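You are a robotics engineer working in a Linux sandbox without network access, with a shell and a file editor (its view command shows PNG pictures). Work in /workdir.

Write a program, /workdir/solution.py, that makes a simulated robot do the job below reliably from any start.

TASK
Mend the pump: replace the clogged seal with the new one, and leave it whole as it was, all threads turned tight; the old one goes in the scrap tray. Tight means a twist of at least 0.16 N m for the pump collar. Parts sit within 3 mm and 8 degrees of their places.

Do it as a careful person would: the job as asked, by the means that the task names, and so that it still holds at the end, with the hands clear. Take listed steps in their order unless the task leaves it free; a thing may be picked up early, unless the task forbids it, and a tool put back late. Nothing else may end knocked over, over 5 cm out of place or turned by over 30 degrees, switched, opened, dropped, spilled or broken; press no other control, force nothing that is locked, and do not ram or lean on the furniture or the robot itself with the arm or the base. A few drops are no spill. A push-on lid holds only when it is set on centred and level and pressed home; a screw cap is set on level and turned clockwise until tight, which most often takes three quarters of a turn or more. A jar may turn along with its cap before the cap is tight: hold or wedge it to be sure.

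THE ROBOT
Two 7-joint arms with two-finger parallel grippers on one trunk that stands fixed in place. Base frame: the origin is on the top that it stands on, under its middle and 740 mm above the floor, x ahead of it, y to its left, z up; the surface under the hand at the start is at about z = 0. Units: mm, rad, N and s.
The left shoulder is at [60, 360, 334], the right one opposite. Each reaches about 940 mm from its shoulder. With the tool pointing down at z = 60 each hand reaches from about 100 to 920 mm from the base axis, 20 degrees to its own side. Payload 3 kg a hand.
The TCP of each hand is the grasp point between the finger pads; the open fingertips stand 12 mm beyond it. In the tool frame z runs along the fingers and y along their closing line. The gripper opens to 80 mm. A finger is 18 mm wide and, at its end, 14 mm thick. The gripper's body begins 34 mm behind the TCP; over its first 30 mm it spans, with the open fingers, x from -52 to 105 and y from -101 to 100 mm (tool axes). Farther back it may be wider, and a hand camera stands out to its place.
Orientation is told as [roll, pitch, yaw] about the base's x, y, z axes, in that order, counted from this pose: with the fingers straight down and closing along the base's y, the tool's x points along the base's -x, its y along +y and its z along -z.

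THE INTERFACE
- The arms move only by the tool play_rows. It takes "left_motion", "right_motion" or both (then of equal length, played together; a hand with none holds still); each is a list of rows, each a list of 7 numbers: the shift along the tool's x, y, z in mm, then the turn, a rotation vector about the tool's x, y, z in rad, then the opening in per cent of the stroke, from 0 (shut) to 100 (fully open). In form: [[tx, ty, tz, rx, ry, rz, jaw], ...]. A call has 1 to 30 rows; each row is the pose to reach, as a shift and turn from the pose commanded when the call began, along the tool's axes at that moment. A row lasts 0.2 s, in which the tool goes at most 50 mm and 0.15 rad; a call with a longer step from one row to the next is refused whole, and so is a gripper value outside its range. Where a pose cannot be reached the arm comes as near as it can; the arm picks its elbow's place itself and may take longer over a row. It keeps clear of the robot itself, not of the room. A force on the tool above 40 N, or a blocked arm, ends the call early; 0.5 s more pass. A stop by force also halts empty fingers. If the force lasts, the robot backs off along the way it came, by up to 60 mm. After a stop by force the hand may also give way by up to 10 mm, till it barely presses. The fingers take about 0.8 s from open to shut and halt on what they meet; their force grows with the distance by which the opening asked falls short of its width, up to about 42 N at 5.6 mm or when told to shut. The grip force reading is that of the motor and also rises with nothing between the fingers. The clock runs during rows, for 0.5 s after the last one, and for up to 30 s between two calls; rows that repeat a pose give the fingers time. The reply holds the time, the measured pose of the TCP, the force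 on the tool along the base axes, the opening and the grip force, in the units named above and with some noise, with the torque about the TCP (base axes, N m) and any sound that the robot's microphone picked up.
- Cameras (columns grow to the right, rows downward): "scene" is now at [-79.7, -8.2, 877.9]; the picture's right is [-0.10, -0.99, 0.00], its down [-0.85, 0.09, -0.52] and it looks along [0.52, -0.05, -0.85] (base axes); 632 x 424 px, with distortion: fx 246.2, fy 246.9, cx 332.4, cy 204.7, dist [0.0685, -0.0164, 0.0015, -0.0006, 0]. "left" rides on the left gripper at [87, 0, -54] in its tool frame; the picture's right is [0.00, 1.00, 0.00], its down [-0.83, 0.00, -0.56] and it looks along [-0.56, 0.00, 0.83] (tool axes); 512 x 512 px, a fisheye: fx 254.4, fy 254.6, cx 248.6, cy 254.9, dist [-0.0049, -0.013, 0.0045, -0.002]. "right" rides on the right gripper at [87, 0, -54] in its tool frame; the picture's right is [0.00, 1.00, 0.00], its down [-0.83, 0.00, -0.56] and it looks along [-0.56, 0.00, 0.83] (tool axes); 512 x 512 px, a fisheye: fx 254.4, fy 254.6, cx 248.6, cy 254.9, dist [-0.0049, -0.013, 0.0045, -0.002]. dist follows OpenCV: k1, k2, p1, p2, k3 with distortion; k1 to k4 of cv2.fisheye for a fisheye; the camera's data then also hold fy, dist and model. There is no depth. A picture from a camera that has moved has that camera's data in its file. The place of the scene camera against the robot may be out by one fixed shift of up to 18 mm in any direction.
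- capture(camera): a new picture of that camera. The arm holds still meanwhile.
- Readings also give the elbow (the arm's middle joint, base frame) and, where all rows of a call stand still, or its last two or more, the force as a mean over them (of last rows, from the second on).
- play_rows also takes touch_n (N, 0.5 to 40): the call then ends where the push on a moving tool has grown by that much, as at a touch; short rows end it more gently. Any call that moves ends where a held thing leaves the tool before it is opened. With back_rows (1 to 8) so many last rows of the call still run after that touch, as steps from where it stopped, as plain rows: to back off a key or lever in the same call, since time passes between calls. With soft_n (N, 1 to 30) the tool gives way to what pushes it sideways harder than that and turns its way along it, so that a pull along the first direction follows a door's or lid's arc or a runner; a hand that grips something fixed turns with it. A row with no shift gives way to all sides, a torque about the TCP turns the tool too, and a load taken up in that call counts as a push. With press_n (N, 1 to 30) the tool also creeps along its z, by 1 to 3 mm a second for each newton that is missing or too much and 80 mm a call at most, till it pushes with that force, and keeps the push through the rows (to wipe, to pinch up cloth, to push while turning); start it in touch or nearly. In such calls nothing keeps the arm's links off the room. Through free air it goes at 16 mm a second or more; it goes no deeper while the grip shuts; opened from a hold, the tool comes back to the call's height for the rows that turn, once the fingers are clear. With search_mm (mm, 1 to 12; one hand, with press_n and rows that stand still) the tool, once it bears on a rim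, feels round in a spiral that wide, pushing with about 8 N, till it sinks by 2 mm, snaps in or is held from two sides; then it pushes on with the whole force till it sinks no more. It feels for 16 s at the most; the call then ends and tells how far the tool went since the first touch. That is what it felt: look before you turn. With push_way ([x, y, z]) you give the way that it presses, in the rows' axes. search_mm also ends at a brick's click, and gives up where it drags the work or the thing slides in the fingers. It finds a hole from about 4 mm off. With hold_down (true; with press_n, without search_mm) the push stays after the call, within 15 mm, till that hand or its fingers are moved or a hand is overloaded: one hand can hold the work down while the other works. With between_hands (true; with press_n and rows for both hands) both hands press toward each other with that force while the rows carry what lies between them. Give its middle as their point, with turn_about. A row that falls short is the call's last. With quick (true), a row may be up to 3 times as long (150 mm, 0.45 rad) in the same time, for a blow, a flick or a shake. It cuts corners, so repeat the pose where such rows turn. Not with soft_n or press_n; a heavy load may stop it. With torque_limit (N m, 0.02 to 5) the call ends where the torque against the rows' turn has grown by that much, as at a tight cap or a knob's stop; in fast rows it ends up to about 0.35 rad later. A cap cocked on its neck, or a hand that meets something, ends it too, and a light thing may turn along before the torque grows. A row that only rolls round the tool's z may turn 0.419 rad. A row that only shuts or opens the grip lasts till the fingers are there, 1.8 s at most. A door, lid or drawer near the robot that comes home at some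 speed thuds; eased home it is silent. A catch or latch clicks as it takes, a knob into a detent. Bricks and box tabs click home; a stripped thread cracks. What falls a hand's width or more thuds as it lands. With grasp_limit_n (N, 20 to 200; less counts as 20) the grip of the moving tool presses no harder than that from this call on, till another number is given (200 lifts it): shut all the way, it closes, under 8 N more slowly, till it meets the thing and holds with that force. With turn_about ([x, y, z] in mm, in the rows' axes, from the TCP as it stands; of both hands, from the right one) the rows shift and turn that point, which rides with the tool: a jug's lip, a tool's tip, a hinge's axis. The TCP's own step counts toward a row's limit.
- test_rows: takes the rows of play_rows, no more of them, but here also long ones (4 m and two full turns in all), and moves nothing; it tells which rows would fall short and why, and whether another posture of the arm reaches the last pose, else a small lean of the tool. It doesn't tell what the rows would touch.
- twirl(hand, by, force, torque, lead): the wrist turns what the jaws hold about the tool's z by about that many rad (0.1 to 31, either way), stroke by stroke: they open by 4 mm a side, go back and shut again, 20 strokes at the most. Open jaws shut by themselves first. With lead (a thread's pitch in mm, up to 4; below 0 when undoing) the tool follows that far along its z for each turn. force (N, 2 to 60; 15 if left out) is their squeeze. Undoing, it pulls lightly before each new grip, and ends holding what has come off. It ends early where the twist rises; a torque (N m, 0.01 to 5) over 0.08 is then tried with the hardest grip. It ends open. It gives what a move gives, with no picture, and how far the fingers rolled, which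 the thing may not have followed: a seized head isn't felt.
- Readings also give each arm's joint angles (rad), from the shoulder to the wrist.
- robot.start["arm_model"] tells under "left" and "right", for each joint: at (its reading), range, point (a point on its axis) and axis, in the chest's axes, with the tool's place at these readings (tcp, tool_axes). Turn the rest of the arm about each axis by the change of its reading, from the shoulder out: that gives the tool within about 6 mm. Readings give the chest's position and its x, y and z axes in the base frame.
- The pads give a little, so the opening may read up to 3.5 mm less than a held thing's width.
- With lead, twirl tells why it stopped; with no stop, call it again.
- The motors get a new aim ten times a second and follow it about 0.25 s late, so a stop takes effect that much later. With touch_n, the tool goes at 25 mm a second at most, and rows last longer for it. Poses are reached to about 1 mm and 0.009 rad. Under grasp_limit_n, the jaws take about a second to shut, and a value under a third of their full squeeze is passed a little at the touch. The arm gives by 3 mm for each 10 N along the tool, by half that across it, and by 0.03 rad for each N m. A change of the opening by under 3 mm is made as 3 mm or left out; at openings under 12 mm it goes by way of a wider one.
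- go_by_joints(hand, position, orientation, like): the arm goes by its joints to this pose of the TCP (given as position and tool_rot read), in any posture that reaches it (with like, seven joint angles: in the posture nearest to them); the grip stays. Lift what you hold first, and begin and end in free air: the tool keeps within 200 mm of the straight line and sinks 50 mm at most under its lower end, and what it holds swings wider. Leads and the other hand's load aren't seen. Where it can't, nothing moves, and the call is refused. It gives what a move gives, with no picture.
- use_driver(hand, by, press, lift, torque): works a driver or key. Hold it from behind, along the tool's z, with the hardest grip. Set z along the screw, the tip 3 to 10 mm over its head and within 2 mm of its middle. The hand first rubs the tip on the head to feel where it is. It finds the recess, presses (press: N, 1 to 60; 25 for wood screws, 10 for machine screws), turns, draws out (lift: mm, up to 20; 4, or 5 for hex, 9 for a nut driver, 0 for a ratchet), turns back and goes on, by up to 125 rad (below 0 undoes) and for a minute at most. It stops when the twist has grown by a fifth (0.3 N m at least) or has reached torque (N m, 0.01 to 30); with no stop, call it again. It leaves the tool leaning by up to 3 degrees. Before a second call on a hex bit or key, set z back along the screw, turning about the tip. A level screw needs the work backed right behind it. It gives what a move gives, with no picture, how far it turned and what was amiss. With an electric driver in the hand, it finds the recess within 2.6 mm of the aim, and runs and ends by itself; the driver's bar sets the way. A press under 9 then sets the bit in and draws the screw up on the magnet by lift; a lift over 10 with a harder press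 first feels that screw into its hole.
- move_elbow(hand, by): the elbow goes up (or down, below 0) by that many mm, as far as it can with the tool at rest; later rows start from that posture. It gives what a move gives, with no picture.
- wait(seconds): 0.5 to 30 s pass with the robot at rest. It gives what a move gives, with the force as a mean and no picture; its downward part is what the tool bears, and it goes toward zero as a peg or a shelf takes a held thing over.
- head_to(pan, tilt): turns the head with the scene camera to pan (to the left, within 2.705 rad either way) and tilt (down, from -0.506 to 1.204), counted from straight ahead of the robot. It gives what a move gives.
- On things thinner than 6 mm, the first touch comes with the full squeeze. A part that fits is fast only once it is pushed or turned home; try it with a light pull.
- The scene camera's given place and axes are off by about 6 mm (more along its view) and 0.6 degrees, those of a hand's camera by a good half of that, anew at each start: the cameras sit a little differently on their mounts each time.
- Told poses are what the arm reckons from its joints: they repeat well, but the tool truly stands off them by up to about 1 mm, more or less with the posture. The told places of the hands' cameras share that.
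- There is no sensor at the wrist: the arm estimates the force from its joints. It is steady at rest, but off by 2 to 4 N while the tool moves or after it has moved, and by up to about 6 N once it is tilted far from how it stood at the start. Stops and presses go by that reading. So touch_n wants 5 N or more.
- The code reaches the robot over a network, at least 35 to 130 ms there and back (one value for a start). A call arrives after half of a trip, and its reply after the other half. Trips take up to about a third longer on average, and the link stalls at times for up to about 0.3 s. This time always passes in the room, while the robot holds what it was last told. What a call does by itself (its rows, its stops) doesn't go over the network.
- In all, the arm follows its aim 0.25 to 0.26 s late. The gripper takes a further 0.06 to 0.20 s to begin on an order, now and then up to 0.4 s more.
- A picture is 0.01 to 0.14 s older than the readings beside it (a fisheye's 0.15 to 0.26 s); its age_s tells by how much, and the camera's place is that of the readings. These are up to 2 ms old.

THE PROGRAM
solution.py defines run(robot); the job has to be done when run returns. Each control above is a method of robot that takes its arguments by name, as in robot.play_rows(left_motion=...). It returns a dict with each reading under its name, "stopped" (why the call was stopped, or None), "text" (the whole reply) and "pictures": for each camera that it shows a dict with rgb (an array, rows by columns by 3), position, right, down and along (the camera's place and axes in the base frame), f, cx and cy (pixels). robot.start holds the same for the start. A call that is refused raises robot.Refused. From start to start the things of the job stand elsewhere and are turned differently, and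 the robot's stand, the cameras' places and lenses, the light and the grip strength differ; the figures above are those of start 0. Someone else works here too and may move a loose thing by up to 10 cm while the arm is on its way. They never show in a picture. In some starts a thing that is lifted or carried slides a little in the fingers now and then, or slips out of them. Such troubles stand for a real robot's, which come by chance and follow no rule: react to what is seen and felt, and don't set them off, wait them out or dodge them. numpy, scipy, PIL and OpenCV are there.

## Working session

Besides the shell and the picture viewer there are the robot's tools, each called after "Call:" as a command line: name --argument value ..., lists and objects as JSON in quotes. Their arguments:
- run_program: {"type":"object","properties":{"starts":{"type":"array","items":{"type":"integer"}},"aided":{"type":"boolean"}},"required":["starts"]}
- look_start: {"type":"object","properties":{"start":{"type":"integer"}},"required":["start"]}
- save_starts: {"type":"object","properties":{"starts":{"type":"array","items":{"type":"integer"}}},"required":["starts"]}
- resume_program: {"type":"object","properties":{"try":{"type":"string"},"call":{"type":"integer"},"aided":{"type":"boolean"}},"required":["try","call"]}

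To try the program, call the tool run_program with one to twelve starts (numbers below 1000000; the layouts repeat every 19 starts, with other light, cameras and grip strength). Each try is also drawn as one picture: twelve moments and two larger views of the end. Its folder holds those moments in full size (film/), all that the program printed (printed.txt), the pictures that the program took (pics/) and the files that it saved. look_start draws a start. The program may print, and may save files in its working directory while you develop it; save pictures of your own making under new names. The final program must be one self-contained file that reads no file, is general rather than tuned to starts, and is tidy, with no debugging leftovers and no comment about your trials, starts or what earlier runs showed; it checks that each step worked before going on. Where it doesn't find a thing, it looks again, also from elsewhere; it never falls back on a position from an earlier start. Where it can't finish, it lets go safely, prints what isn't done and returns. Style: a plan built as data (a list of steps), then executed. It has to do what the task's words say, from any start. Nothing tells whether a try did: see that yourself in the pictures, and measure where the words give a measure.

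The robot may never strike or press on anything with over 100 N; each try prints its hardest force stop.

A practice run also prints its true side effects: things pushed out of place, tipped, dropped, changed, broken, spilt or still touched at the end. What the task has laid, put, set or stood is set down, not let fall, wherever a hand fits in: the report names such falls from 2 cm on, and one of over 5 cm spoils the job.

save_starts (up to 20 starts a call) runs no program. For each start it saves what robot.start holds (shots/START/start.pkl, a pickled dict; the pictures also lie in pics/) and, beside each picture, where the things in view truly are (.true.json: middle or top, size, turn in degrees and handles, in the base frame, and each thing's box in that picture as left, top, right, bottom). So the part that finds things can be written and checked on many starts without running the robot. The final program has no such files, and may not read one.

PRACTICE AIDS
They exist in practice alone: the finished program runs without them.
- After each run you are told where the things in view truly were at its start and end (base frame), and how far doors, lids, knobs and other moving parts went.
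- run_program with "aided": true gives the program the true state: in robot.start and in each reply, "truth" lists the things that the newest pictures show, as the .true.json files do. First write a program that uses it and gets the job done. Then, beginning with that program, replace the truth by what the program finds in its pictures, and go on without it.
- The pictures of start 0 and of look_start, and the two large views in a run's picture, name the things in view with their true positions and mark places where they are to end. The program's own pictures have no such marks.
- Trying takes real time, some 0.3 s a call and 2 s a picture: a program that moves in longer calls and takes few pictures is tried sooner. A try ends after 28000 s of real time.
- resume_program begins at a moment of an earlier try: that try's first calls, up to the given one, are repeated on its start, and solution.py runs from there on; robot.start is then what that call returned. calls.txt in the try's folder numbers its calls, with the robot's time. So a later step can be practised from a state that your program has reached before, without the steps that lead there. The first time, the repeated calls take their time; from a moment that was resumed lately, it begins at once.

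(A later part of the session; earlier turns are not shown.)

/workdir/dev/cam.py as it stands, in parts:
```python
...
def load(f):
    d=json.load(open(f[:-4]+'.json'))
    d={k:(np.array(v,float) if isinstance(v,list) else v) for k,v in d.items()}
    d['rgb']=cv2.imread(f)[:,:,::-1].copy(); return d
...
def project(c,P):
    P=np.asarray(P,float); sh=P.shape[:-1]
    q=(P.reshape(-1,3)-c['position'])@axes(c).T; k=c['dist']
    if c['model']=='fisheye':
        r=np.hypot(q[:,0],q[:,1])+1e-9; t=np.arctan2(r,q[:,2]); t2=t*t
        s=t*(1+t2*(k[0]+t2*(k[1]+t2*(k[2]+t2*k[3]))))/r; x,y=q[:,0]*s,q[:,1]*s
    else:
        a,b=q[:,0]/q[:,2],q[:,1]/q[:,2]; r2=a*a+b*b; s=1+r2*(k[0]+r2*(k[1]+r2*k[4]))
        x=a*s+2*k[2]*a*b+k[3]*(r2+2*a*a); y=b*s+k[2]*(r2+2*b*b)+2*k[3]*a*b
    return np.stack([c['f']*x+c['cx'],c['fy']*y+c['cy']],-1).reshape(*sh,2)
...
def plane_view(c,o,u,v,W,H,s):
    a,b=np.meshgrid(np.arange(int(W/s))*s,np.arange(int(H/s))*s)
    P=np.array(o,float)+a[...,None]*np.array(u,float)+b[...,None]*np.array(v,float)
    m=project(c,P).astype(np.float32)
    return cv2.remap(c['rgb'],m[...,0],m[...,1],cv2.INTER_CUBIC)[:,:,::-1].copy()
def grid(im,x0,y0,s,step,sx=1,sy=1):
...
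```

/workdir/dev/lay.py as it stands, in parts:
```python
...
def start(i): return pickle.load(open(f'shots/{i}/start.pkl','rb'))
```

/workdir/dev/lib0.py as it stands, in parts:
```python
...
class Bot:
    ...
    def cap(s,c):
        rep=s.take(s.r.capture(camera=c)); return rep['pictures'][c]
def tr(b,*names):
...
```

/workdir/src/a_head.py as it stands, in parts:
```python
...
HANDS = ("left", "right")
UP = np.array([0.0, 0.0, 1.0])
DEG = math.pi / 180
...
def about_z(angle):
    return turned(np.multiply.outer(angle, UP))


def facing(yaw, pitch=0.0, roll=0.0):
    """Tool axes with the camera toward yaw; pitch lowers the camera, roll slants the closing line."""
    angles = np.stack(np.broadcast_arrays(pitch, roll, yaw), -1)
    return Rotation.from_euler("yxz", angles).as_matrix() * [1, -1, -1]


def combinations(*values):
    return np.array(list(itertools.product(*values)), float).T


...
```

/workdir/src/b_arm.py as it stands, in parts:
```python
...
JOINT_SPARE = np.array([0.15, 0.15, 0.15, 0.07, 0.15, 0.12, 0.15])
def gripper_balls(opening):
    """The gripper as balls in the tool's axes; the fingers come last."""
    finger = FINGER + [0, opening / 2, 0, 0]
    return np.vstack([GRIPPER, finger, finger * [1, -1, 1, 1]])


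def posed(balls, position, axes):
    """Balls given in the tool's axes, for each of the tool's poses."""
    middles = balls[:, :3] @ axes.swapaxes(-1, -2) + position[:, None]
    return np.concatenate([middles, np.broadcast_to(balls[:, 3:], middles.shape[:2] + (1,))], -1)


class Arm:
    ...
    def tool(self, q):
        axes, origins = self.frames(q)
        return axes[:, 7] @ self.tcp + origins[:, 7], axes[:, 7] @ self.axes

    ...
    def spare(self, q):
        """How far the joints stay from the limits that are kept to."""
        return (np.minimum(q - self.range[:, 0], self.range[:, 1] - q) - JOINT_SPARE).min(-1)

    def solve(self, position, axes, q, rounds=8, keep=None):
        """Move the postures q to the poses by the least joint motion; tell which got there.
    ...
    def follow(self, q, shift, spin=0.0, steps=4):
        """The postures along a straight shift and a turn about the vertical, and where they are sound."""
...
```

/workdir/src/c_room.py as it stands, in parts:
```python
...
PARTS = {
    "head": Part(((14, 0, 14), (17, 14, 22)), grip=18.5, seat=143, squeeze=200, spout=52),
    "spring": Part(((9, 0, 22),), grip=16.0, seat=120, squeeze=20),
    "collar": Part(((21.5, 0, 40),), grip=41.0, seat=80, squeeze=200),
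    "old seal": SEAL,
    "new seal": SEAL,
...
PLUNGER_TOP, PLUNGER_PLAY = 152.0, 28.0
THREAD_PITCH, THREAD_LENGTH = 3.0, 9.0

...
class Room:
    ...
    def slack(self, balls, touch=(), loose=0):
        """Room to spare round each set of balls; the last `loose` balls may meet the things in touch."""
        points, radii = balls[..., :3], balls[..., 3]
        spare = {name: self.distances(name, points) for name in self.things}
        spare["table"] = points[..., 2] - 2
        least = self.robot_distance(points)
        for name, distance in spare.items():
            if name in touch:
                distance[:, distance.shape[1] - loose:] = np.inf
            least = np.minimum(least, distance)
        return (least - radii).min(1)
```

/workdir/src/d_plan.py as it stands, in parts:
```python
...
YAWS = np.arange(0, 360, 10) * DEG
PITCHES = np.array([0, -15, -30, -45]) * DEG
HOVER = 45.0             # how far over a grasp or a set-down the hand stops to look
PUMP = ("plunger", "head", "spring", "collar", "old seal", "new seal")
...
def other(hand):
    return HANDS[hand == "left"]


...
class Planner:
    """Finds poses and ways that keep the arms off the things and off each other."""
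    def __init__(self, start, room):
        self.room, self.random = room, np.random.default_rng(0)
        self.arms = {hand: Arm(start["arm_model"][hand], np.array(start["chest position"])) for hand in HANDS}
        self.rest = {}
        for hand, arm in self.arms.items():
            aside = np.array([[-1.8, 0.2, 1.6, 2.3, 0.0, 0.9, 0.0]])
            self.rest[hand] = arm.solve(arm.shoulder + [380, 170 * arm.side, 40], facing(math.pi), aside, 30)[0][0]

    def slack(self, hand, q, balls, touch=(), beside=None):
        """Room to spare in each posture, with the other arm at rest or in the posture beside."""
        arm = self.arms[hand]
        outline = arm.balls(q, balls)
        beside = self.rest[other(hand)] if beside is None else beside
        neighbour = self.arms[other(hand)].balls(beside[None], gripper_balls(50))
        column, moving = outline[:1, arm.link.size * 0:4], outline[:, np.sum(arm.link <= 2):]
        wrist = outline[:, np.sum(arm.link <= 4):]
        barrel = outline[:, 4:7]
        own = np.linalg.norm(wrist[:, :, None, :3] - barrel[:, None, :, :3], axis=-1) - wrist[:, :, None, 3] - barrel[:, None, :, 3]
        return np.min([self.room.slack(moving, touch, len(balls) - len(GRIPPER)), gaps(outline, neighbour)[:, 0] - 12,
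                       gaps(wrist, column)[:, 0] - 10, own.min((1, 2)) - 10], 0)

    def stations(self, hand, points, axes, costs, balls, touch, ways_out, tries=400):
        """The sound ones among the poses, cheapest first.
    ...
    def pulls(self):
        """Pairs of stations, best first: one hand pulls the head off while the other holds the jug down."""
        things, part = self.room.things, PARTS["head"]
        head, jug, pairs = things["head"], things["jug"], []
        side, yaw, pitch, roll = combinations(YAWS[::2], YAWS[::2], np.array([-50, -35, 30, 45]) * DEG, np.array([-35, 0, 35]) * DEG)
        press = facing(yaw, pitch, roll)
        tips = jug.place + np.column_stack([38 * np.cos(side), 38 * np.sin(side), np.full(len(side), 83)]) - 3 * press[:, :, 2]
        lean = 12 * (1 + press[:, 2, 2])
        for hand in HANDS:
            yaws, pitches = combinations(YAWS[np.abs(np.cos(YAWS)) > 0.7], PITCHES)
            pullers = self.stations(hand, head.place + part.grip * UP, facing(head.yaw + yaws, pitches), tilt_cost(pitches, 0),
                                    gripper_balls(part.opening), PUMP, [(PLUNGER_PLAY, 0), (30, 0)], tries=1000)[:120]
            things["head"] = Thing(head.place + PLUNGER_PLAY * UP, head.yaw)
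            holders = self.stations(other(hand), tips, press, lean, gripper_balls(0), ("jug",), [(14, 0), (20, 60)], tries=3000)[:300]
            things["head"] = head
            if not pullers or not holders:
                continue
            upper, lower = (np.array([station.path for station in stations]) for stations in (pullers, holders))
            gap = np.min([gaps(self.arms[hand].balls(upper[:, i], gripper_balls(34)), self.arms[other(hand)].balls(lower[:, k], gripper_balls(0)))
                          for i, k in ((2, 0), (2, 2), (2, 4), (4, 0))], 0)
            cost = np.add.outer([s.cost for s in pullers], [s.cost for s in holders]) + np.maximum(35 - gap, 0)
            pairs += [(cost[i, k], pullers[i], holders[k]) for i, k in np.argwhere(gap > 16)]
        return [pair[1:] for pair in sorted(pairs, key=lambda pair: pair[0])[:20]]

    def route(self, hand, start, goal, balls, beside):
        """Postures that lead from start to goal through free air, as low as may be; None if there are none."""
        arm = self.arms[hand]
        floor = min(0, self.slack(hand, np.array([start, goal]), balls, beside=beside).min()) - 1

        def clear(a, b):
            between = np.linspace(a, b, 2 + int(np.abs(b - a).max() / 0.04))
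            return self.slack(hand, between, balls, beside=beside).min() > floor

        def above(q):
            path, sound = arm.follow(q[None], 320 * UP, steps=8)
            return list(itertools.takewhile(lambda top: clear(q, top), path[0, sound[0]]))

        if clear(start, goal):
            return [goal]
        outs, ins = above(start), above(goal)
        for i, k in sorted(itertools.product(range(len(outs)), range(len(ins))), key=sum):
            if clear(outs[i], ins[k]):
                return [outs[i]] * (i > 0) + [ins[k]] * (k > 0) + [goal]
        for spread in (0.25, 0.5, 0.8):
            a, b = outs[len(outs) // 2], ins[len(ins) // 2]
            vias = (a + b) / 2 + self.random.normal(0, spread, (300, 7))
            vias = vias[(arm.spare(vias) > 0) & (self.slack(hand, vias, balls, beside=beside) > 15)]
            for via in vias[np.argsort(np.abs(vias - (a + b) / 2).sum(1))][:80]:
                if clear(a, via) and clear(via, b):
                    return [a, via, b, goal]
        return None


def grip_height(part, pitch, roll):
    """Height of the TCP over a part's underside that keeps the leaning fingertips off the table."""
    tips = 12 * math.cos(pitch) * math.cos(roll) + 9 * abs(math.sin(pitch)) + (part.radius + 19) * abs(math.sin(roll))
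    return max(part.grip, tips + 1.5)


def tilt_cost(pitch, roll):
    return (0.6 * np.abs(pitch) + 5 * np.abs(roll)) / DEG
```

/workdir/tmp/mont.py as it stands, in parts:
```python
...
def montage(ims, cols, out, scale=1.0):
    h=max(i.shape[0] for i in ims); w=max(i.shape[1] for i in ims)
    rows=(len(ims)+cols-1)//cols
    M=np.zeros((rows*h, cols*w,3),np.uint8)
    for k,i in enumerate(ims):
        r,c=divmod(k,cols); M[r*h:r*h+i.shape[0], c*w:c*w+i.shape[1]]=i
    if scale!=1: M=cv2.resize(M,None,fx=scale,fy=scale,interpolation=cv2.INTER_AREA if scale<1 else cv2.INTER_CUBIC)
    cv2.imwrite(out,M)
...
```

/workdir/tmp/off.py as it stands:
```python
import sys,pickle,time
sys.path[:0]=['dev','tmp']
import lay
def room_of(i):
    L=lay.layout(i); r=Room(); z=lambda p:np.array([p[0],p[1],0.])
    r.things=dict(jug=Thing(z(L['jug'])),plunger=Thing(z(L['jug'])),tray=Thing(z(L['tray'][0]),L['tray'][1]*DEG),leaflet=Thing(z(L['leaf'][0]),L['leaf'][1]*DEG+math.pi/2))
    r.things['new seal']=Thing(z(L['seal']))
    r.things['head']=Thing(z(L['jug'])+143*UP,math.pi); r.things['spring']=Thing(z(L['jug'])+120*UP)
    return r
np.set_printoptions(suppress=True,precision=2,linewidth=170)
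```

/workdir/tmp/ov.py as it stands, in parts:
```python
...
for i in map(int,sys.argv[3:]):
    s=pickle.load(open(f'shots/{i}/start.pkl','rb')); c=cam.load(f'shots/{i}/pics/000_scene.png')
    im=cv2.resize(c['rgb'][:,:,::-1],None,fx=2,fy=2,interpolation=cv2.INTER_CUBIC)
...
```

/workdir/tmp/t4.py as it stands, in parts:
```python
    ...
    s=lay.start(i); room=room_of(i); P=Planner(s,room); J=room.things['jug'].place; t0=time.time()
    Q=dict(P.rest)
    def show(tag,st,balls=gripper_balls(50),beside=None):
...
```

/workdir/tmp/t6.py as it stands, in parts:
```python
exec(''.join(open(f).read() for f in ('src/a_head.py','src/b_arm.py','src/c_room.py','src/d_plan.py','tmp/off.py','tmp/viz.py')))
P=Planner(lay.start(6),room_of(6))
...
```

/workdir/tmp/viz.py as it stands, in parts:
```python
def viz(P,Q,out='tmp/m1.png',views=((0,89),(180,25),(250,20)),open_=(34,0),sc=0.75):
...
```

View /workdir/tmp/m1.png

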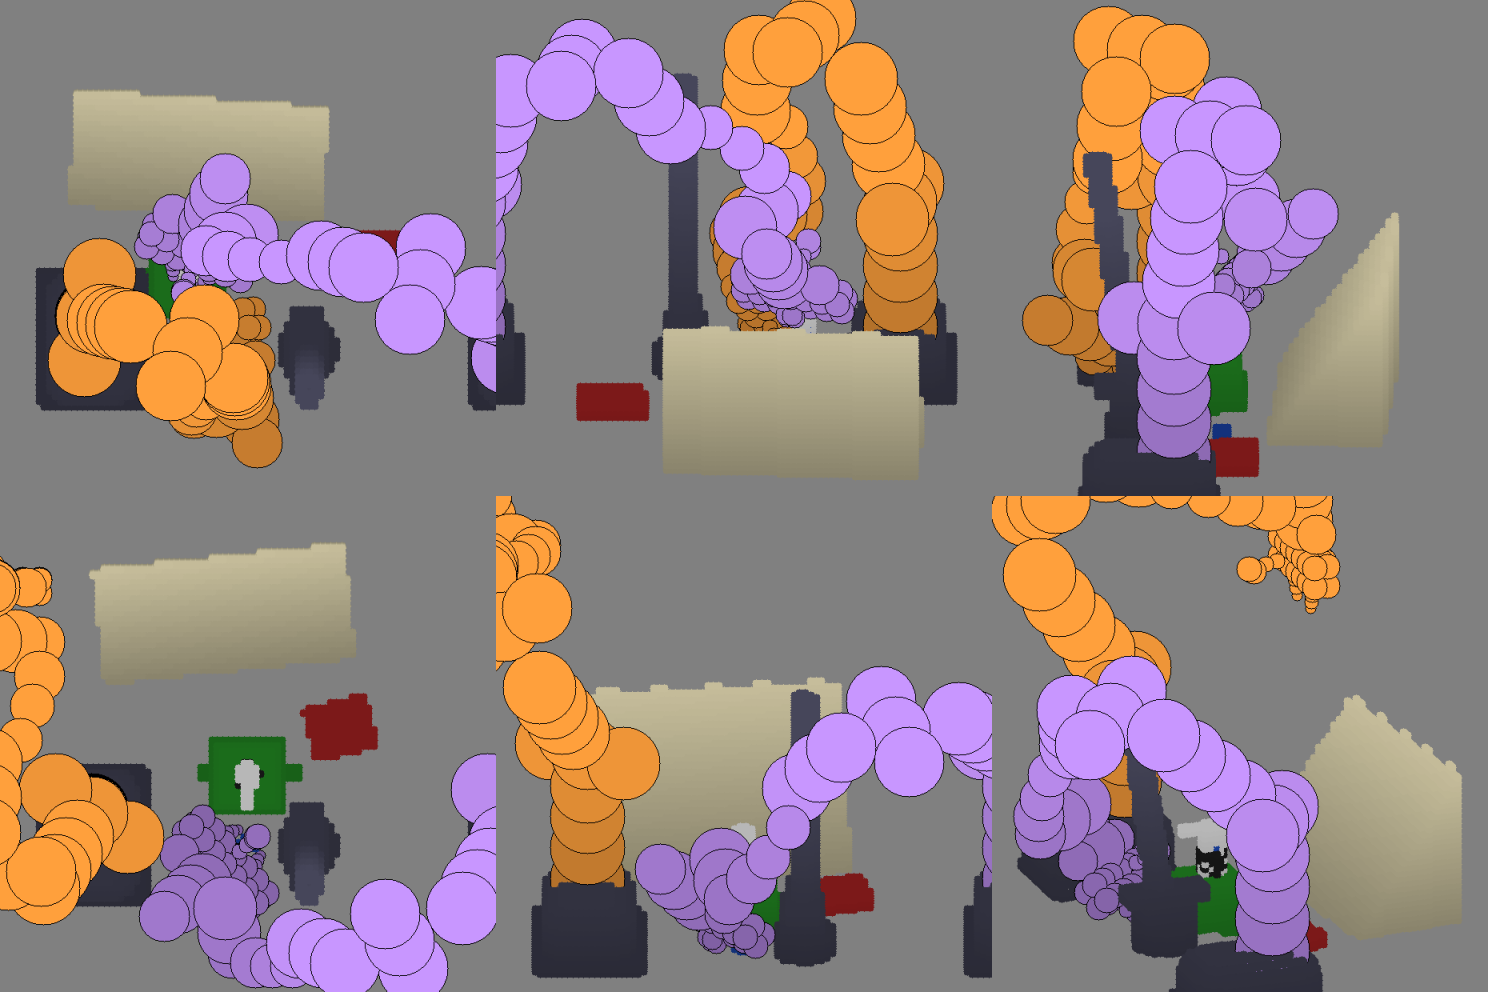

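```bash
cd /workdir; python3 - <<'EOF'
s=open('src/d_plan.py').read()
a=s.index('        self.rest = {}'); b=s.index('    def slack(')
s=s[:a]+'\n'+s[b:]
s=s.replace('beside = self.rest[other(hand)] if beside is None else beside','beside = REST if beside is None else beside')
s=s.replace('HOVER = 45.0','REST = np.array([-1.8, 0.1, 1.5, 2.25, -0.1, 0.95, -0.3])    # either arm, out of the way with its tool down\nHOVER = 45.0')
open('src/d_plan.py','w').write(s)
EOF
cat > tmp/t7.py <<'EOF'
exec(''.join(open(f).read() for f in ('src/a_head.py','src/b_arm.py','src/c_room.py','src/d_plan.py','tmp/off.py','tmp/viz.py')))
def ang(R):
    return np.round(Rotation.from_matrix(R*[1,-1,-1]).as_euler('yxz')[[2,0,1]]/DEG)
P=Planner(lay.start(9),room_of(9))
for h in HANDS: p,R=P.arms[h].tool(REST[None]); print(p,ang(R[0]))
part=PARTS['new seal']; th=P.room.things['new seal']; yaws=np.arange(0,360,5)*DEG
for roll in (0,8,-8,12,-12,16,-16):
  for pitch in (20,10,0,-15,-30,-45,-55):
    pt=th.place+grip_height(part,pitch*DEG,roll*DEG)*UP; R=facing(yaws,pitch*DEG,roll*DEG); B=gripper_balls(42)
    sl=P.room.slack(posed(B,np.tile(pt,(len(R),1)),R),('new seal','table'),6)
    if sl.max()<=0: continue
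    print(roll,pitch,'z',pt[2].round(1),'hand ok yaws',(yaws[sl>0]/DEG).round(),sl.max().round())
    for h in HANDS:
        S=P.stations(h,pt,R,0,B,('new seal','table'),[(45,0)],tries=600)
        if S: print('     ',h,len(S),ang(S[0].axes),'%.0f'%S[0].cost,S[0].path[0],'route',P.route(h,REST,S[0].path[-1],B,None) is not None)
EOF
time python3 tmp/t7.py
```

```text
[[544.73 514.63 257.35]] [176.  -3.   2.]
[[ 544.76 -514.29  257.42]] [-176.   -3.   -2.]
0 -45 z 20.0 hand ok yaws [310. 315.] 6.0
      left 2 [-50. -45.   0.] 32 [ 0.5  -1.11  2.51  2.7   2.41 -0.01 -3.26] route False
      right 9 [-45. -45.   0.] 24 [ 2.55  0.9  -0.73  1.96  0.2   1.19 -0.68] route False
0 -55 z 20.0 hand ok yaws [305. 310. 315. 320. 325.] 4.0
      left 10 [-40. -55.   0.] 24 [ 2.37  0.37 -0.11  2.85 -1.63  0.92  0.1 ] route False
      right 25 [-55. -55.   0.] 22 [ 1.49  0.87  0.37  1.73 -0.53  1.59 -0.03] route False
8 -30 z 20.7 hand ok yaws [310.] 0.0
8 -45 z 20.7 hand ok yaws [305. 310. 315. 320.] 9.0
      left 10 [-45. -45.   8.] 26 [ 2.17  0.29 -0.05  2.87 -1.69  0.78 -0.17] route False
      right 10 [-50. -45.   8.] 21 [ 2.59  0.92 -0.77  1.97  0.2   1.17 -0.53] route False
8 -55 z 20.1 hand ok yaws [300. 305. 310. 315. 320. 325.] 4.0
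      left 13 [-45. -55.   8.] 22 [ 2.15  0.37  0.09  2.85 -1.65  1.   -0.08] route False
      right 25 [-50. -55.   8.] 24 [ 2.5   0.98 -0.68  1.82  0.09  1.38 -0.46] route False
-8 -45 z 20.7 hand ok yaws [310. 315. 320.] 8.0
      left 4 [-45. -45.  -8.] 30 [ 0.55 -1.13  2.49  2.7   2.52  0.02 -3.2 ] route False
      right 10 [-50. -45.  -8.] 22 [ 1.13  0.91  0.71  1.84 -0.72  1.52 -0.05] route False
-8 -55 z 20.1 hand ok yaws [305. 310. 315. 320. 325.] 4.0
      left 5 [-50. -55.  -8.] 33 [ 0.57 -1.15  2.14  2.74 -2.12 -0.01  1.09] route True
      right 26 [-55. -55.  -8.] 23 [ 1.5   0.88  0.34  1.7  -0.45  1.6  -0.17] route False
12 -45 z 22.8 hand ok yaws [300. 305. 310. 315. 320.] 11.0
      left 1 [-60. -45.  12.] 38 [ 0.5  -1.09  2.54  2.72  2.26 -0.04 -3.36] route False
      right 8 [-55. -45.  12.] 22 [ 2.59  0.92 -0.77  1.96  0.2   1.2  -0.42] route False
12 -55 z 22.3 hand ok yaws [300. 305. 310. 315. 320. 325.] 4.0
      left 14 [-45. -55.  12.] 21 [ 2.4   0.37 -0.13  2.84 -1.55  0.92 -0.18] route False
      right 20 [-50. -55.  12.] 22 [ 2.42  0.91 -0.58  1.84 -0.03  1.36 -0.32] route False
-12 20 z 22.3 hand ok yaws [125.] 0.0
-12 -45 z 22.8 hand ok yaws [310. 315. 320.] 9.0
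      left 2 [-45. -45. -12.] 35 [ 0.62 -1.17  2.47  2.72  2.61  0.06 -3.19] route False
      right 10 [-50. -45. -12.] 22 [ 1.22  0.86  0.6   1.83 -0.6   1.48 -0.17] route False
-12 -55 z 22.3 hand ok yaws [305. 310. 315. 320. 325.] 4.0
      left 9 [-35. -55. -12.] 25 [ 2.43  0.37 -0.15  2.87 -1.68  0.93  0.37] route False
      right 29 [-55. -55. -12.] 23 [ 1.45  0.9   0.38  1.68 -0.44  1.63 -0.22] route False
16 -45 z 24.8 hand ok yaws [295. 300. 305. 310. 315. 320.] 9.0
      left 7 [-50. -45.  16.] 18 [ 2.11  0.28  0.02  2.87 -1.62  0.83 -0.38] route False
      right 11 [-55. -45.  16.] 20 [ 2.56  0.88 -0.72  1.97  0.11  1.17 -0.3 ] route False
-16 20 z 24.2 hand ok yaws [115. 120. 125.] 7.0
      left 9 [115.  20. -16.] 24 [ 2.65  0.52 -0.18  2.83  1.57 -0.31 -0.23] route False
-16 10 z 23.2 hand ok yaws [105. 110. 115.] 2.0
      left 3 [115.  10. -16.] 30 [ 2.34  0.51 -0.11  2.57  2.37 -0.33 -1.29] route False
-16 0 z 21.9 hand ok yaws [65. 70.] 0.0
-16 -30 z 24.8 hand ok yaws [315.] 1.0
-16 -45 z 24.8 hand ok yaws [310. 315. 320.] 8.0
      left 1 [-40. -45. -16.] 41 [ 0.59 -1.16  2.46  2.69  2.65  0.01 -3.16] route False
      right 8 [-40. -45. -16.] 26 [ 1.13  0.93  0.73  1.83 -0.76  1.57 -0.25] route False
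real	1m8.812s
user	2m16.086s
sys	0m0.477s
```

```bash
cd /workdir; python3 - <<'EOF'
s=open('src/d_plan.py').read()
a=s.index('    def route('); b=s.index('def grip_height')
s=s[:a]+'''    def route(self, hand, start, goal, balls, beside):
        """Postures that lead from start to goal through free air, as low as may be; None if there are none."""
        arm = self.arms[hand]
        floor = min(0, self.slack(hand, np.array([start, goal]), balls, beside=beside).min()) - 1

        def advance(a, b):
            """How far each line from a posture of a to one of b is free, as a share of it."""
            shares = np.linspace(0, 1, 2 + int(np.abs(b - a).max() / 0.05))
            lines = a[:, None] + shares[:, None] * (b - a)[:, None]
            free = self.slack(hand, lines.reshape(-1, 7), balls, beside=beside).reshape(len(lines), -1) > floor
            return shares[np.maximum(np.cumprod(free, 1).sum(1) - 1, 0)]

        def clear(a, b):
            return advance(a[None], b[None])[0] == 1

        def rise(q):
            path, sound = arm.follow(q[None], 320 * UP, steps=8)
            path = path[0, sound[0]]
            return path[:1 + np.cumprod(advance(path[:-1], path[1:]) == 1).sum()] if len(path) > 1 else path

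        if clear(start, goal):
            return [goal]
        outs, ins = rise(start), rise(goal)
        for i, k in sorted(itertools.product(range(0, len(outs)), range(0, len(ins))), key=sum)[1:30]:
            if clear(outs[i], ins[k]):
                way = [*outs[:i + 1], *ins[k::-1]]
                break
        else:
            way = self.explore(arm, outs, ins, advance)
        if way is None:
            return None
        short = [way.pop(0)]
        while way:
            reach = next(n for n in range(len(way) - 1, -1, -1) if n == 0 or clear(short[-1], way[n]))
            short.append(way[reach])
            way = way[reach + 1:]
        return short[1:]

    def explore(self, arm, outs, ins, advance):
        """Grow a tree of free postures from each of two chains until they meet; return the way through."""
        trees = [[chain, np.arange(len(chain)) - 1] for chain in (outs, ins)]
        low = np.maximum(np.minimum(outs[0], ins[0]) - 0.9, arm.range[:, 0] + JOINT_SPARE)
        high = np.minimum(np.maximum(outs[0], ins[0]) + 0.9, arm.range[:, 1] - JOINT_SPARE)

        def grow(tree, aims, stride):
            nearest = np.linalg.norm(aims[:, None] - tree[0], axis=2).argmin(1)
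            way = aims - tree[0][nearest]
            way *= stride / np.maximum(np.abs(way).max(1, keepdims=True), stride)
            share = advance(tree[0][nearest], tree[0][nearest] + way)
            fresh = tree[0][nearest] + share[:, None] * way
            tree[:] = np.vstack([tree[0], fresh]), np.r_[tree[1], nearest]
            return fresh

        def branch(tree, index):
            return [] if index < 0 else branch(tree, tree[1][index]) + [tree[0][index]]

        for turn in range(80):
            own, far = trees[turn % 2], trees[1 - turn % 2]
            fresh = grow(own, self.random.uniform(low, high, (16, 7)), 0.7)
            met = np.flatnonzero(np.abs(grow(far, fresh, 1.5) - fresh).max(1) < 1e-6)
            if len(met):
                first, second = (branch(tree, len(tree[0]) - len(fresh) + met[0]) for tree in trees)
                return first + second[-2::-1]
        return None


'''+s[b:]
s=s.replace('PITCHES = np.array([0, -15, -30, -45]) * DEG','PITCHES = np.array([0, -15, -30, -42, -51]) * DEG')
s=s.replace('''        side, yaw, pitch, roll = combinations(YAWS[::2], YAWS[::2], np.array([-50, -35, 30, 45]) * DEG, np.array([-35, 0, 35]) * DEG)
        press = facing(yaw, pitch, roll)
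        tips = jug.place + np.column_stack([38 * np.cos(side), 38 * np.sin(side), np.full(len(side), 83)]) - 3 * press[:, :, 2]
        lean = 12 * (1 + press[:, 2, 2])''','''        x, y, yaw, pitch, roll = combinations(*[(-38, -19, 0, 19, 38)] * 2, YAWS[::2], np.array([-58, -45, -30, 30, 45]) * DEG,
                                              np.array([-45, -25, 0, 25, 45]) * DEG)
        press = facing(yaw, pitch, roll)
        tips = jug.place + np.column_stack([x, y, np.full(len(x), 83)]) @ about_z(jug.yaw).T - 3 * press[:, :, 2]
        lean = 15 * (1 + press[:, 2, 2])''')
s=s.replace('tilt_cost(pitches, 0),\n','tilt_cost(pitches, 0) / 2,\n').replace('[(14, 0), (20, 60)], tries=3000)[:300]','[(14, 0), (20, 40)], tries=4000)[:250]').replace('tries=1000)[:120]','tries=1500)[:100]').replace('gap > 16','gap > 12')
open('src/d_plan.py','w').write(s)
EOF
cat > tmp/t8.py <<'EOF'
exec(''.join(open(f).read() for f in ('src/a_head.py','src/b_arm.py','src/c_room.py','src/d_plan.py','tmp/off.py','tmp/viz.py')))
def ang(R):
    return np.round(Rotation.from_matrix(R*[1,-1,-1]).as_euler('yxz')[[2,0,1]]/DEG)
P=Planner(lay.start(9),room_of(9)); a=P.arms['left']
for seed in ([1.1,-0.55,-1.2,2.4,-0.4,1.1,0],[1.3,-0.6,-1.3,2.5,-0.4,1.1,0]):
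    q,ok=a.solve(np.array([410,500,390.]),facing(math.pi),np.array([seed]),30); print(q,ok)
B=gripper_balls(42); t=time.time(); P.slack('left',np.tile(q,(1000,1)),B); print(time.time()-t)
goal=a.follow(np.array([[2.37,0.37,-0.11,2.85,-1.63,0.92,0.1]]),45*UP)[0][0,-1]
for k in range(3):
    t=time.time(); r=P.route('left',q[0],goal,B,q[0]); print(np.array(r) if r else None,time.time()-t)
EOF
time python3 tmp/t8.py
```

```text
[[ 0.6  -0.84 -0.76  2.44 -0.55  1.41  0.13]] [ True]
[[ 0.64 -0.87 -0.79  2.43 -0.58  1.43  0.16]] [ True]
0.0940403938293457
[[ 2.31 -1.08  0.57  1.8  -1.44  1.74  0.21]
 [ 2.24  0.16  0.36  2.89 -0.85  1.58 -0.3 ]
 [ 2.37  0.15 -0.12  2.94 -1.55  0.94 -0.06]] 0.9905624389648438
[[ 2.12 -1.25  0.2   2.19 -0.28  0.11  0.53]
 [ 2.42  0.3  -0.09  2.86 -1.24  0.75 -0.12]
 [ 2.37  0.15 -0.12  2.94 -1.55  0.94 -0.06]] 1.5428361892700195
[[ 2.27 -1.22  0.17  2.33 -0.8   1.25 -0.7 ]
 [ 2.49 -0.56  0.26  2.58 -1.52  0.47  0.06]
 [ 2.37  0.15 -0.12  2.94 -1.55  0.94 -0.06]] 0.5805890560150146
real	0m3.699s
user	0m6.679s
sys	0m0.338s
```

```bash
cd /workdir; sed -i 's/^REST = np.array(\[[^]]*\])/REST = np.array([0.64, -0.87, -0.79, 2.43, -0.58, 1.43, 0.16])/' src/d_plan.py; cat > tmp/t9.py <<'EOF'
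import sys,cv2,numpy as np
sys.path[:0]=['dev','tmp']
import cam; from mont import montage
ims=[]
for i in (0,3,6,7,9,10,11,14,16):
    c=cam.load(f'shots/{i}/pics/000_scene.png')
    v=cam.plane_view(c,[800,750,0],[0,-1,0],[-1,0,0],1500,1000,3.0); cam.grid(v,750,800,3.0,200,-1,-1); cv2.putText(v,str(i),(240,320),0,0.6,(0,0,255),2); ims.append(v)
montage(ims,3,'tmp/m1.png',1.0)
EOF
python3 tmp/t9.py
```

```text
(no output)
```

View /workdir/tmp/m1.png

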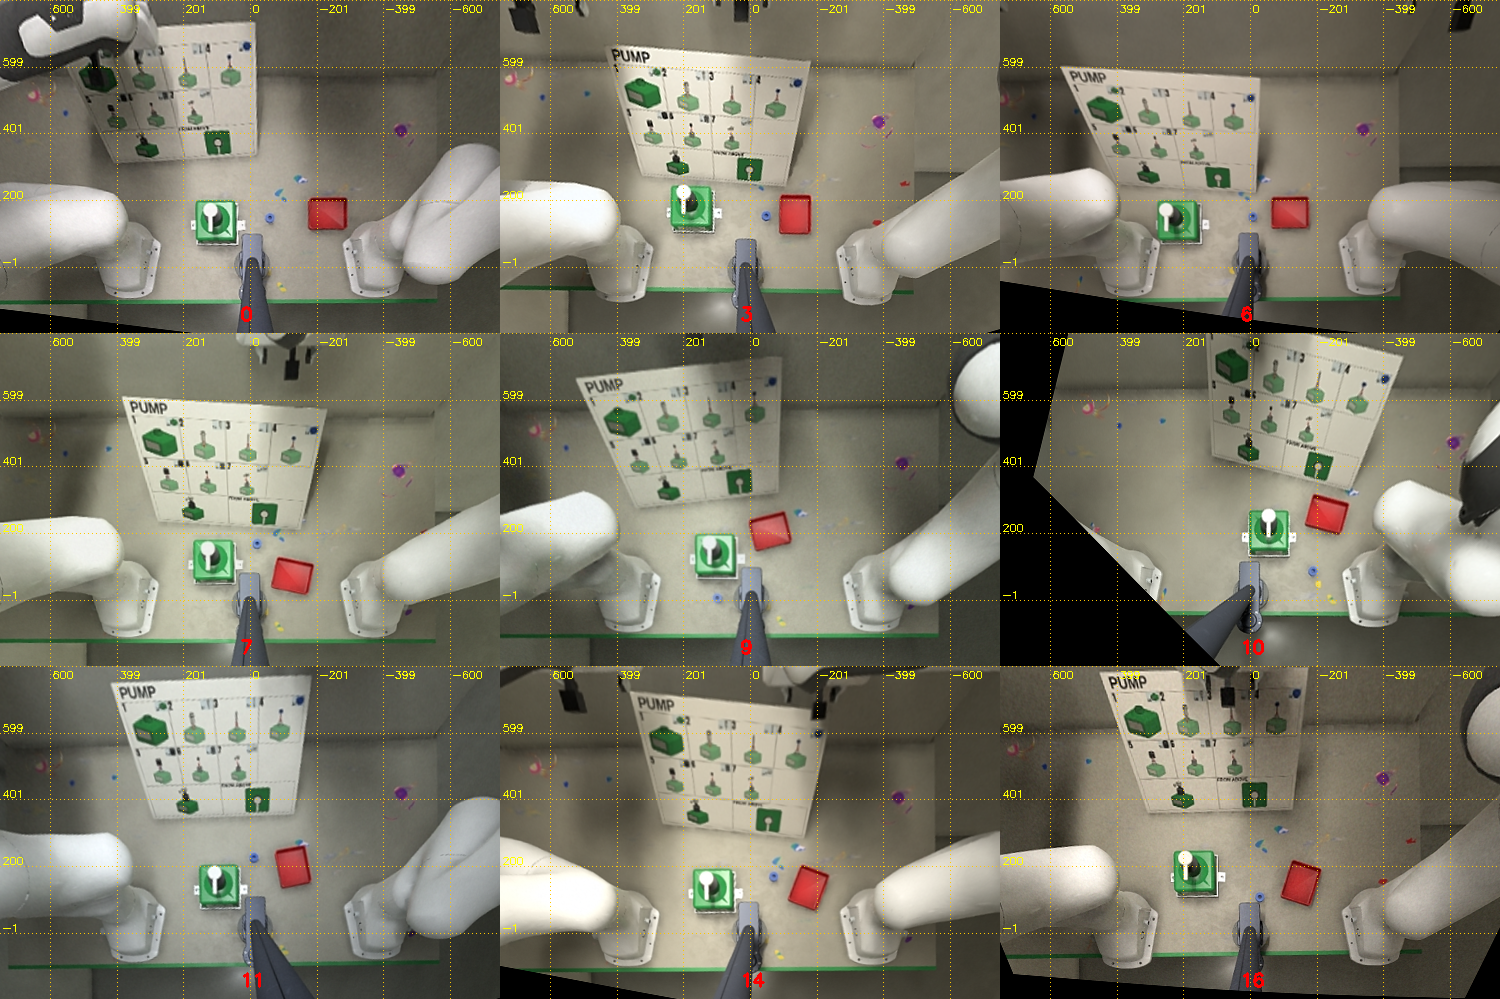

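```bash
cd /workdir; python3 - <<'EOF'
import pickle,numpy as np,sys
sys.path[:0]=['dev']
import cam
np.set_printoptions(suppress=True,precision=1)
pl=[]
for i in range(19):
    s=pickle.load(open(f'shots/{i}/start.pkl','rb')); print(i,s['head pan, tilt'],np.array(s['pictures']['scene']['position']),s['left_position'],s['right_position'])
s=open('src/c_room.py').read()
s=s.replace('''        spare["table"] = points[..., 2] - 2
''','''        spare.update(table=points[..., 2] - 2, wall=WALL - points[..., 0])
''').replace('THREAD_PITCH,','WALL = 550.0             # nothing of the robot goes farther ahead than this\nTHREAD_PITCH,')
open('src/c_room.py','w').write(s)
s=open('tmp/t4.py').read()
s=s.replace('Q=dict(P.rest)','P.rest={h:REST for h in HANDS}; Q=dict(P.rest)')
open('tmp/t4.py','w').write(s)
EOF
export OMP_NUM_THREADS=1 OPENBLAS_NUM_THREADS=1; (python3 tmp/t4.py 0 1 2 3 4 5 6 7 8 9 > tmp/o1.txt 2>&1 &  python3 tmp/t4.py 10 11 12 13 14 15 16 17 18 > tmp/o2.txt 2>&1; wait); cat tmp/o1.txt tmp/o2.txt | grep -E 'layout|!!!|via|pull|hold|strokes|Error' | cut -c1-150
```

```text
0 [-0.103, 1.021] [-79.7  -8.2 877.9] [399.7, 275.4, 271.4] [480.3, -68.3, 354.2]
1 [-0.349, 1.211] [-100.3  -21.7  864.2] [511.3, 48.6, 286.6] [436.4, -295.0, 279.4]
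2 [0.031, 1.222] [-97.6   2.  863.6] [486.2, 301.3, 375.3] [545.7, -144.2, 289.5]
3 [0.258, 1.223] [-99.7  15.9 863.5] [426.5, 345.2, 338.3] [484.6, 16.3, 306.5]
4 [-0.122, 1.028] [-80.4  -9.7 877.4] [425.5, 519.5, 342.3] [407.6, 50.1, 332.1]
5 [-0.112, 1.059] [-83.   -8.6 874.9] [420.6, 419.0, 367.3] [483.2, 43.4, 345.7]
6 [-0.133, 1.014] [-79.4 -10.7 878.5] [468.0, 510.7, 327.7] [451.8, -359.5, 327.4]
7 [0.033, 1.251] [-100.6    2.   861.7] [468.8, 406.2, 353.1] [479.3, -74.4, 270.8]
8 [-0.527, 1.182] [-102.6  -33.4  866.2] [526.7, 189.7, 301.7] [436.2, -211.6, 351.0]
9 [-0.012, 1.251] [-100.5   -0.6  861.8] [412.7, 564.5, 376.1] [476.8, 89.9, 323.5]
10 [-0.77, 1.077] [-105.5  -53.   873.7] [484.7, -24.9, 340.1] [371.4, -577.0, 326.8]
11 [0.283, 1.251] [-102.8   16.6  861.8] [487.1, 489.9, 329.3] [477.3, -88.6, 351.8]
12 [-0.29, 1.161] [-94.5 -19.5 867.6] [456.3, 164.9, 360.3] [491.8, -282.1, 313.3]
13 [-0.049, 1.033] [-80.3  -3.8 877. ] [480.8, 469.5, 359.5] [482.8, -40.7, 364.6]
14 [-0.159, 1.094] [-86.5 -11.8 872.3] [411.2, 258.2, 354.2] [465.3, -136.4, 266.2]
15 [-0.265, 1.129] [-91.1 -18.7 869.8] [509.4, 309.5, 281.8] [546.6, -117.6, 301.3]
16 [-0.051, 1.094] [-85.6  -3.8 872.3] [474.1, 475.6, 368.9] [484.4, 30.9, 267.7]
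17 [-0.136, 1.251] [-101.    -8.   861.8] [447.8, 335.8, 312.3] [480.2, -69.9, 339.8]
18 [0.223, 1.243] [-101.2   13.4  862.3] [459.9, 489.4, 326.5] [484.9, 4.1, 288.1]
layout 0 [120. 100.   0.]
  pull           right [120. 100. 162.] [180.   0.   0.] c3 [ 0.12  0.19  1.29  2.51 -0.33  0.61  1.68] sw 0.0 route 1 9s
  hold           left  [161. 137.  84.] [20. 45. 45.] c10 [ 0.89  0.28 -0.07  2.61  0.51  1.27 -2.07] sw 0.0 route 1 9s
  strokes        right [120. 100. 121.] [-140.    0.    0.] c28 [ 1.    0.17  0.42  2.52 -0.15  0.47  0.85] sw 4.0 route 2 12s
layout 1 [170.  50.   0.]
  pull           left  [170.  50. 162.] [140.   0.   0.] c6 [ 0.4  -0.51  1.    2.9   0.72  0.67  0.03] sw 0.0 route 1 9s
  hold           right [209.  10.  84.] [160. -45. -45.] c12 [ 0.89  0.25 -0.02  2.67  1.7   1.01 -0.71] sw 0.0 route 1 9s
  strokes        right [170.  50. 121.] [180.   0.   0.] c27 [ 1.29  0.07  0.02  2.65 -0.    0.42  1.31] sw 4.0 route 2 12s
layout 2 [170. 100.   0.]
  pull           right [170. 100. 162.] [-140.    0.    0.] c0 [ 1.38  0.07 -0.04  2.49  0.01  0.58  0.63] sw 0.0 route 1 9s
  hold           left  [210. 139.  85.] [40. 45. 25.] c7 [ 0.53  0.14  0.08  2.76  0.77  1.03 -2.33] sw 0.0 route 1 9s
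  strokes        right [170. 100. 121.] [-160.    0.    0.] c27 [ 1.38  0.17 -0.04  2.49  0.01  0.48  0.98] sw 4.0 route 2 12s
layout 3 [170. 150.   0.]
  pull           left  [170. 150. 162.] [160. -30.   0.] c14 [ 0.05 -0.56  0.95  2.88  0.7   1.26  0.01] sw 0.0 route 1 9s
  hold           right [189. 109.  84.] [120. -58. -45.] c20 [ 1.39  0.35 -0.21  2.61  2.58  1.06 -0.69] sw 0.0 route 2 9s
  strokes        right [170. 150. 121.] [180.   0.   0.] c28 [ 1.38  0.28 -0.02  2.33  0.01  0.54  1.35] sw 4.0 route 2 12s
layout 4 [ 70. 150.   0.]
  pull           right [ 70. 150. 162.] [170. -15.   0.] c6 [1.27 0.16 0.23 2.37 0.39 0.62 1.36] sw 0.0 route 1 7s
  hold           left  [ 29. 188.  84.] [-20. -58.  45.] c16 [ 1.88  0.28  0.46  2.83 -0.77  1.32 -0.82] sw 0.0 route 2 8s
  strokes        right [ 70. 150. 121.] [-110.    0.    0.] c57 [ 0.29  0.79  1.25  2.28 -1.05  0.89  1.02] sw 1.75 route 2 13s
   via table
   no set down !!!! head
layout 5 [170. 150.   0.]
  pull           right [170. 150. 162.] [-160.    0.    0.] c0 [ 1.36  0.19 -0.    2.32  0.    0.63  1.01] sw 0.0 route 1 9s
  hold           left  [210. 189.  85.] [40. 45. 25.] c7 [ 0.71  0.1  -0.23  2.83  0.69  1.05 -2.4 ] sw 0.0 route 1 9s
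  strokes        right [170. 150. 121.] [160.   0.   0.] c28 [ 1.36  0.28 -0.    2.33  0.    0.54  1.71] sw 4.0 route 2 12s
layout 6 [120. 200.   0.]
  pull           right [120. 200. 162.] [170. -42.   0.] c17 [ 1.28  0.37 -0.    2.08  0.9   1.02  0.84] sw 0.0 route 1 7s
  hold           left  [ 79. 161.  84.] [ 40. -58. -45.] c13 [ 1.53  0.3   0.5   2.79 -0.86  1.35  0.9 ] sw 0.0 route 3 8s
  strokes        right [120. 200. 121.] [-90.   0.   0.] c55 [ 1.25  0.38  0.21  2.17 -0.14  0.6  -0.01] sw 1.5 route 1 11s
layout 7 [120. 100.   0.]
  pull           right [120. 100. 162.] [-140.    0.    0.] c3 [ 0.12  0.2   1.29  2.51 -0.34  0.61  0.99] sw 0.0 route 2 9s
  hold           left  [160. 139.  85.] [180. -45.  25.] c18 [ 0.65  0.05  0.07  2.91  0.99  0.96 -0.38] sw 0.0 route 1 9s
  strokes        right [120. 100. 121.] [-140.    0.    0.] c28 [ 1.1   0.16  0.33  2.52 -0.12  0.47  0.83] sw 4.0 route 3 18s
layout 8 [170.  50.   0.]
  pull           right [170.  50. 162.] [-160.    0.    0.] c0 [ 1.29 -0.05  0.02  2.65  0.    0.55  0.96] sw 0.0 route 1 9s
  hold           left  [210.  89.  85.] [40. 45. 25.] c8 [ 0.33  0.2   0.39  2.68  0.8   0.98 -2.23] sw 0.0 route 1 9s
  strokes        right [170.  50. 121.] [180.   0.   0.] c27 [ 1.33  0.07 -0.02  2.65  0.    0.42  1.31] sw 4.0 route 1 13s
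layout 9 [120. 100.   0.]
  pull           right [120. 100. 162.] [ 40. -15.   0.] c8 [ 0.    0.16  1.4   2.59 -0.81  0.45 -1.73] sw 0.0 route 3 9s
  hold           left  [160.  61.  84.] [140. -58.  25.] c12 [ 0.83  0.42  0.14  2.37  0.43  1.36 -0.28] sw 0.0 route 1 9s
  strokes        right [120. 100. 121.] [-160.    0.    0.] c28 [ 1.03  0.17  0.39  2.52 -0.14  0.47  1.19] sw 4.0 route 1 13s
layout 10 [170. -50.   0.]
  pull           left  [170. -50. 162.] [160.   0.   0.] c0 [ 1.23 -0.05  0.08  2.65  0.01  0.55  0.95] sw 0.0 route 1 10s
  hold           right [210. -89.  85.] [-40.  45. -25.] c8 [ 0.22  0.21  0.5   2.68  0.78  0.97 -2.22] sw 0.0 route 1 10s
  strokes        left  [170. -50. 121.] [-60.   0.   0.] c27 [ 1.32  0.07 -0.01  2.65  0.    0.42 -2.88] sw 4.0 route 2 14s
layout 11 [120. 100.   0.]
  pull           right [120. 100. 162.] [-170.    0.    0.] c5 [ 0.14  0.18  1.27  2.51 -0.3   0.6   1.48] sw 0.0 route 1 9s
  hold           left  [161. 137.  84.] [20. 45. 45.] c10 [ 0.38  0.3   0.4   2.62  0.39  1.21 -1.96] sw 0.0 route 1 9s
  strokes        right [120. 100. 121.] [-170.    0.    0.] c28 [ 1.06  0.16  0.36  2.52 -0.13  0.47  1.36] sw 4.0 route 1 12s
layout 12 [170.  50.   0.]
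  pull           right [170.  50. 162.] [-140.    0.    0.] c0 [ 1.39 -0.05 -0.08  2.65 -0.01  0.55  0.62] sw 0.0 route 1 9s
  hold           left  [209.  90.  84.] [-160.  -45.   45.] c15 [ 0.53  0.16  0.08  2.85  1.49  1.04 -0.8 ] sw 0.0 route 1 9s
  strokes        right [170.  50. 121.] [170.   0.   0.] c27 [ 1.26  0.07  0.05  2.65 -0.01  0.42  1.49] sw 4.0 route 1 12s
layout 13 [170. 150.   0.]
  pull           right [170. 150. 162.] [-40.   0.   0.] c1 [ 1.88  0.22 -0.52  2.32  0.18  0.64 -1.21] sw 0.0 route 2 9s
  hold           left  [210. 110.  84.] [140. -58. -25.] c13 [ 0.32  0.55  0.65  2.31 -0.21  1.48  0.78] sw 0.0 route 2 9s
  strokes        right [170. 150. 121.] [160.   0.   0.] c28 [ 1.4   0.28 -0.04  2.33  0.02  0.54  1.69] sw 4.0 route 2 14s
layout 14 [120. 100.   0.]
  pull           right [120. 100. 162.] [180.   0.   0.] c3 [ 0.12  0.19  1.29  2.51 -0.33  0.61  1.68] sw 0.0 route 1 10s
  hold           left  [160.  62.  85.] [-20.  45. -25.] c8 [ 0.09  0.29  0.79  2.66  0.61  0.93 -3.3 ] sw 0.0 route 2 10s
  strokes        right [120. 100. 121.] [-170.    0.    0.] c28 [ 1.07  0.16  0.36  2.52 -0.13  0.47  1.36] sw 4.0 route 1 11s
layout 15 [170. 100.   0.]
  pull           right [170. 100. 162.] [-160.    0.    0.] c0 [ 1.33  0.07  0.01  2.49 -0.    0.58  0.99] sw 0.0 route 1 9s
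  hold           left  [210. 139.  85.] [40. 45. 25.] c7 [ 0.26  0.14  0.34  2.76  0.74  1.01 -2.3 ] sw 0.0 route 1 9s
  strokes        right [170. 100. 121.] [-170.    0.    0.] c27 [ 1.39  0.17 -0.05  2.49  0.02  0.48  1.15] sw 4.0 route 1 11s
layout 16 [170. 150.   0.]
  pull           right [170. 150. 162.] [-150.    0.    0.] c0 [ 1.36  0.19 -0.01  2.32  0.    0.63  0.83] sw 0.0 route 1 9s
  hold           left  [210. 189.  85.] [40. 45. 25.] c7 [ 0.63  0.09 -0.15  2.83  0.68  1.05 -2.39] sw 0.0 route 1 9s
  strokes        right [170. 150. 121.] [-150.    0.    0.] c28 [ 1.38  0.28 -0.02  2.33  0.01  0.54  0.83] sw 4.0 route 1 12s
   via table
layout 17 [120. 100.   0.]
  pull           right [120. 100. 162.] [-160.    0.    0.] c11 [ 0.95  0.05  0.49  2.52 -0.05  0.58  1.13] sw 0.0 route 1 9s
  hold           left  [160. 139.  85.] [40. 45. 25.] c10 [ 0.58  0.07  0.15  2.88  0.9   0.98 -2.35] sw 0.0 route 2 9s
  strokes        right [120. 100. 121.] [-140.    0.    0.] c28 [ 1.07  0.16  0.35  2.52 -0.12  0.47  0.83] sw 4.0 route 1 13s
layout 18 [170. 150.   0.]
  pull           right [170. 150. 162.] [-150.    0.    0.] c0 [ 1.36  0.19 -0.01  2.32  0.    0.63  0.83] sw 0.0 route 1 9s
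  hold           left  [210. 189.  85.] [40. 45. 25.] c7 [ 0.63  0.09 -0.15  2.83  0.69  1.05 -2.39] sw 0.0 route 1 9s
  strokes        right [170. 150. 121.] [-140.    0.    0.] c28 [ 1.38  0.28 -0.02  2.33  0.01  0.54  0.65] sw 4.0 route 1 11s
```

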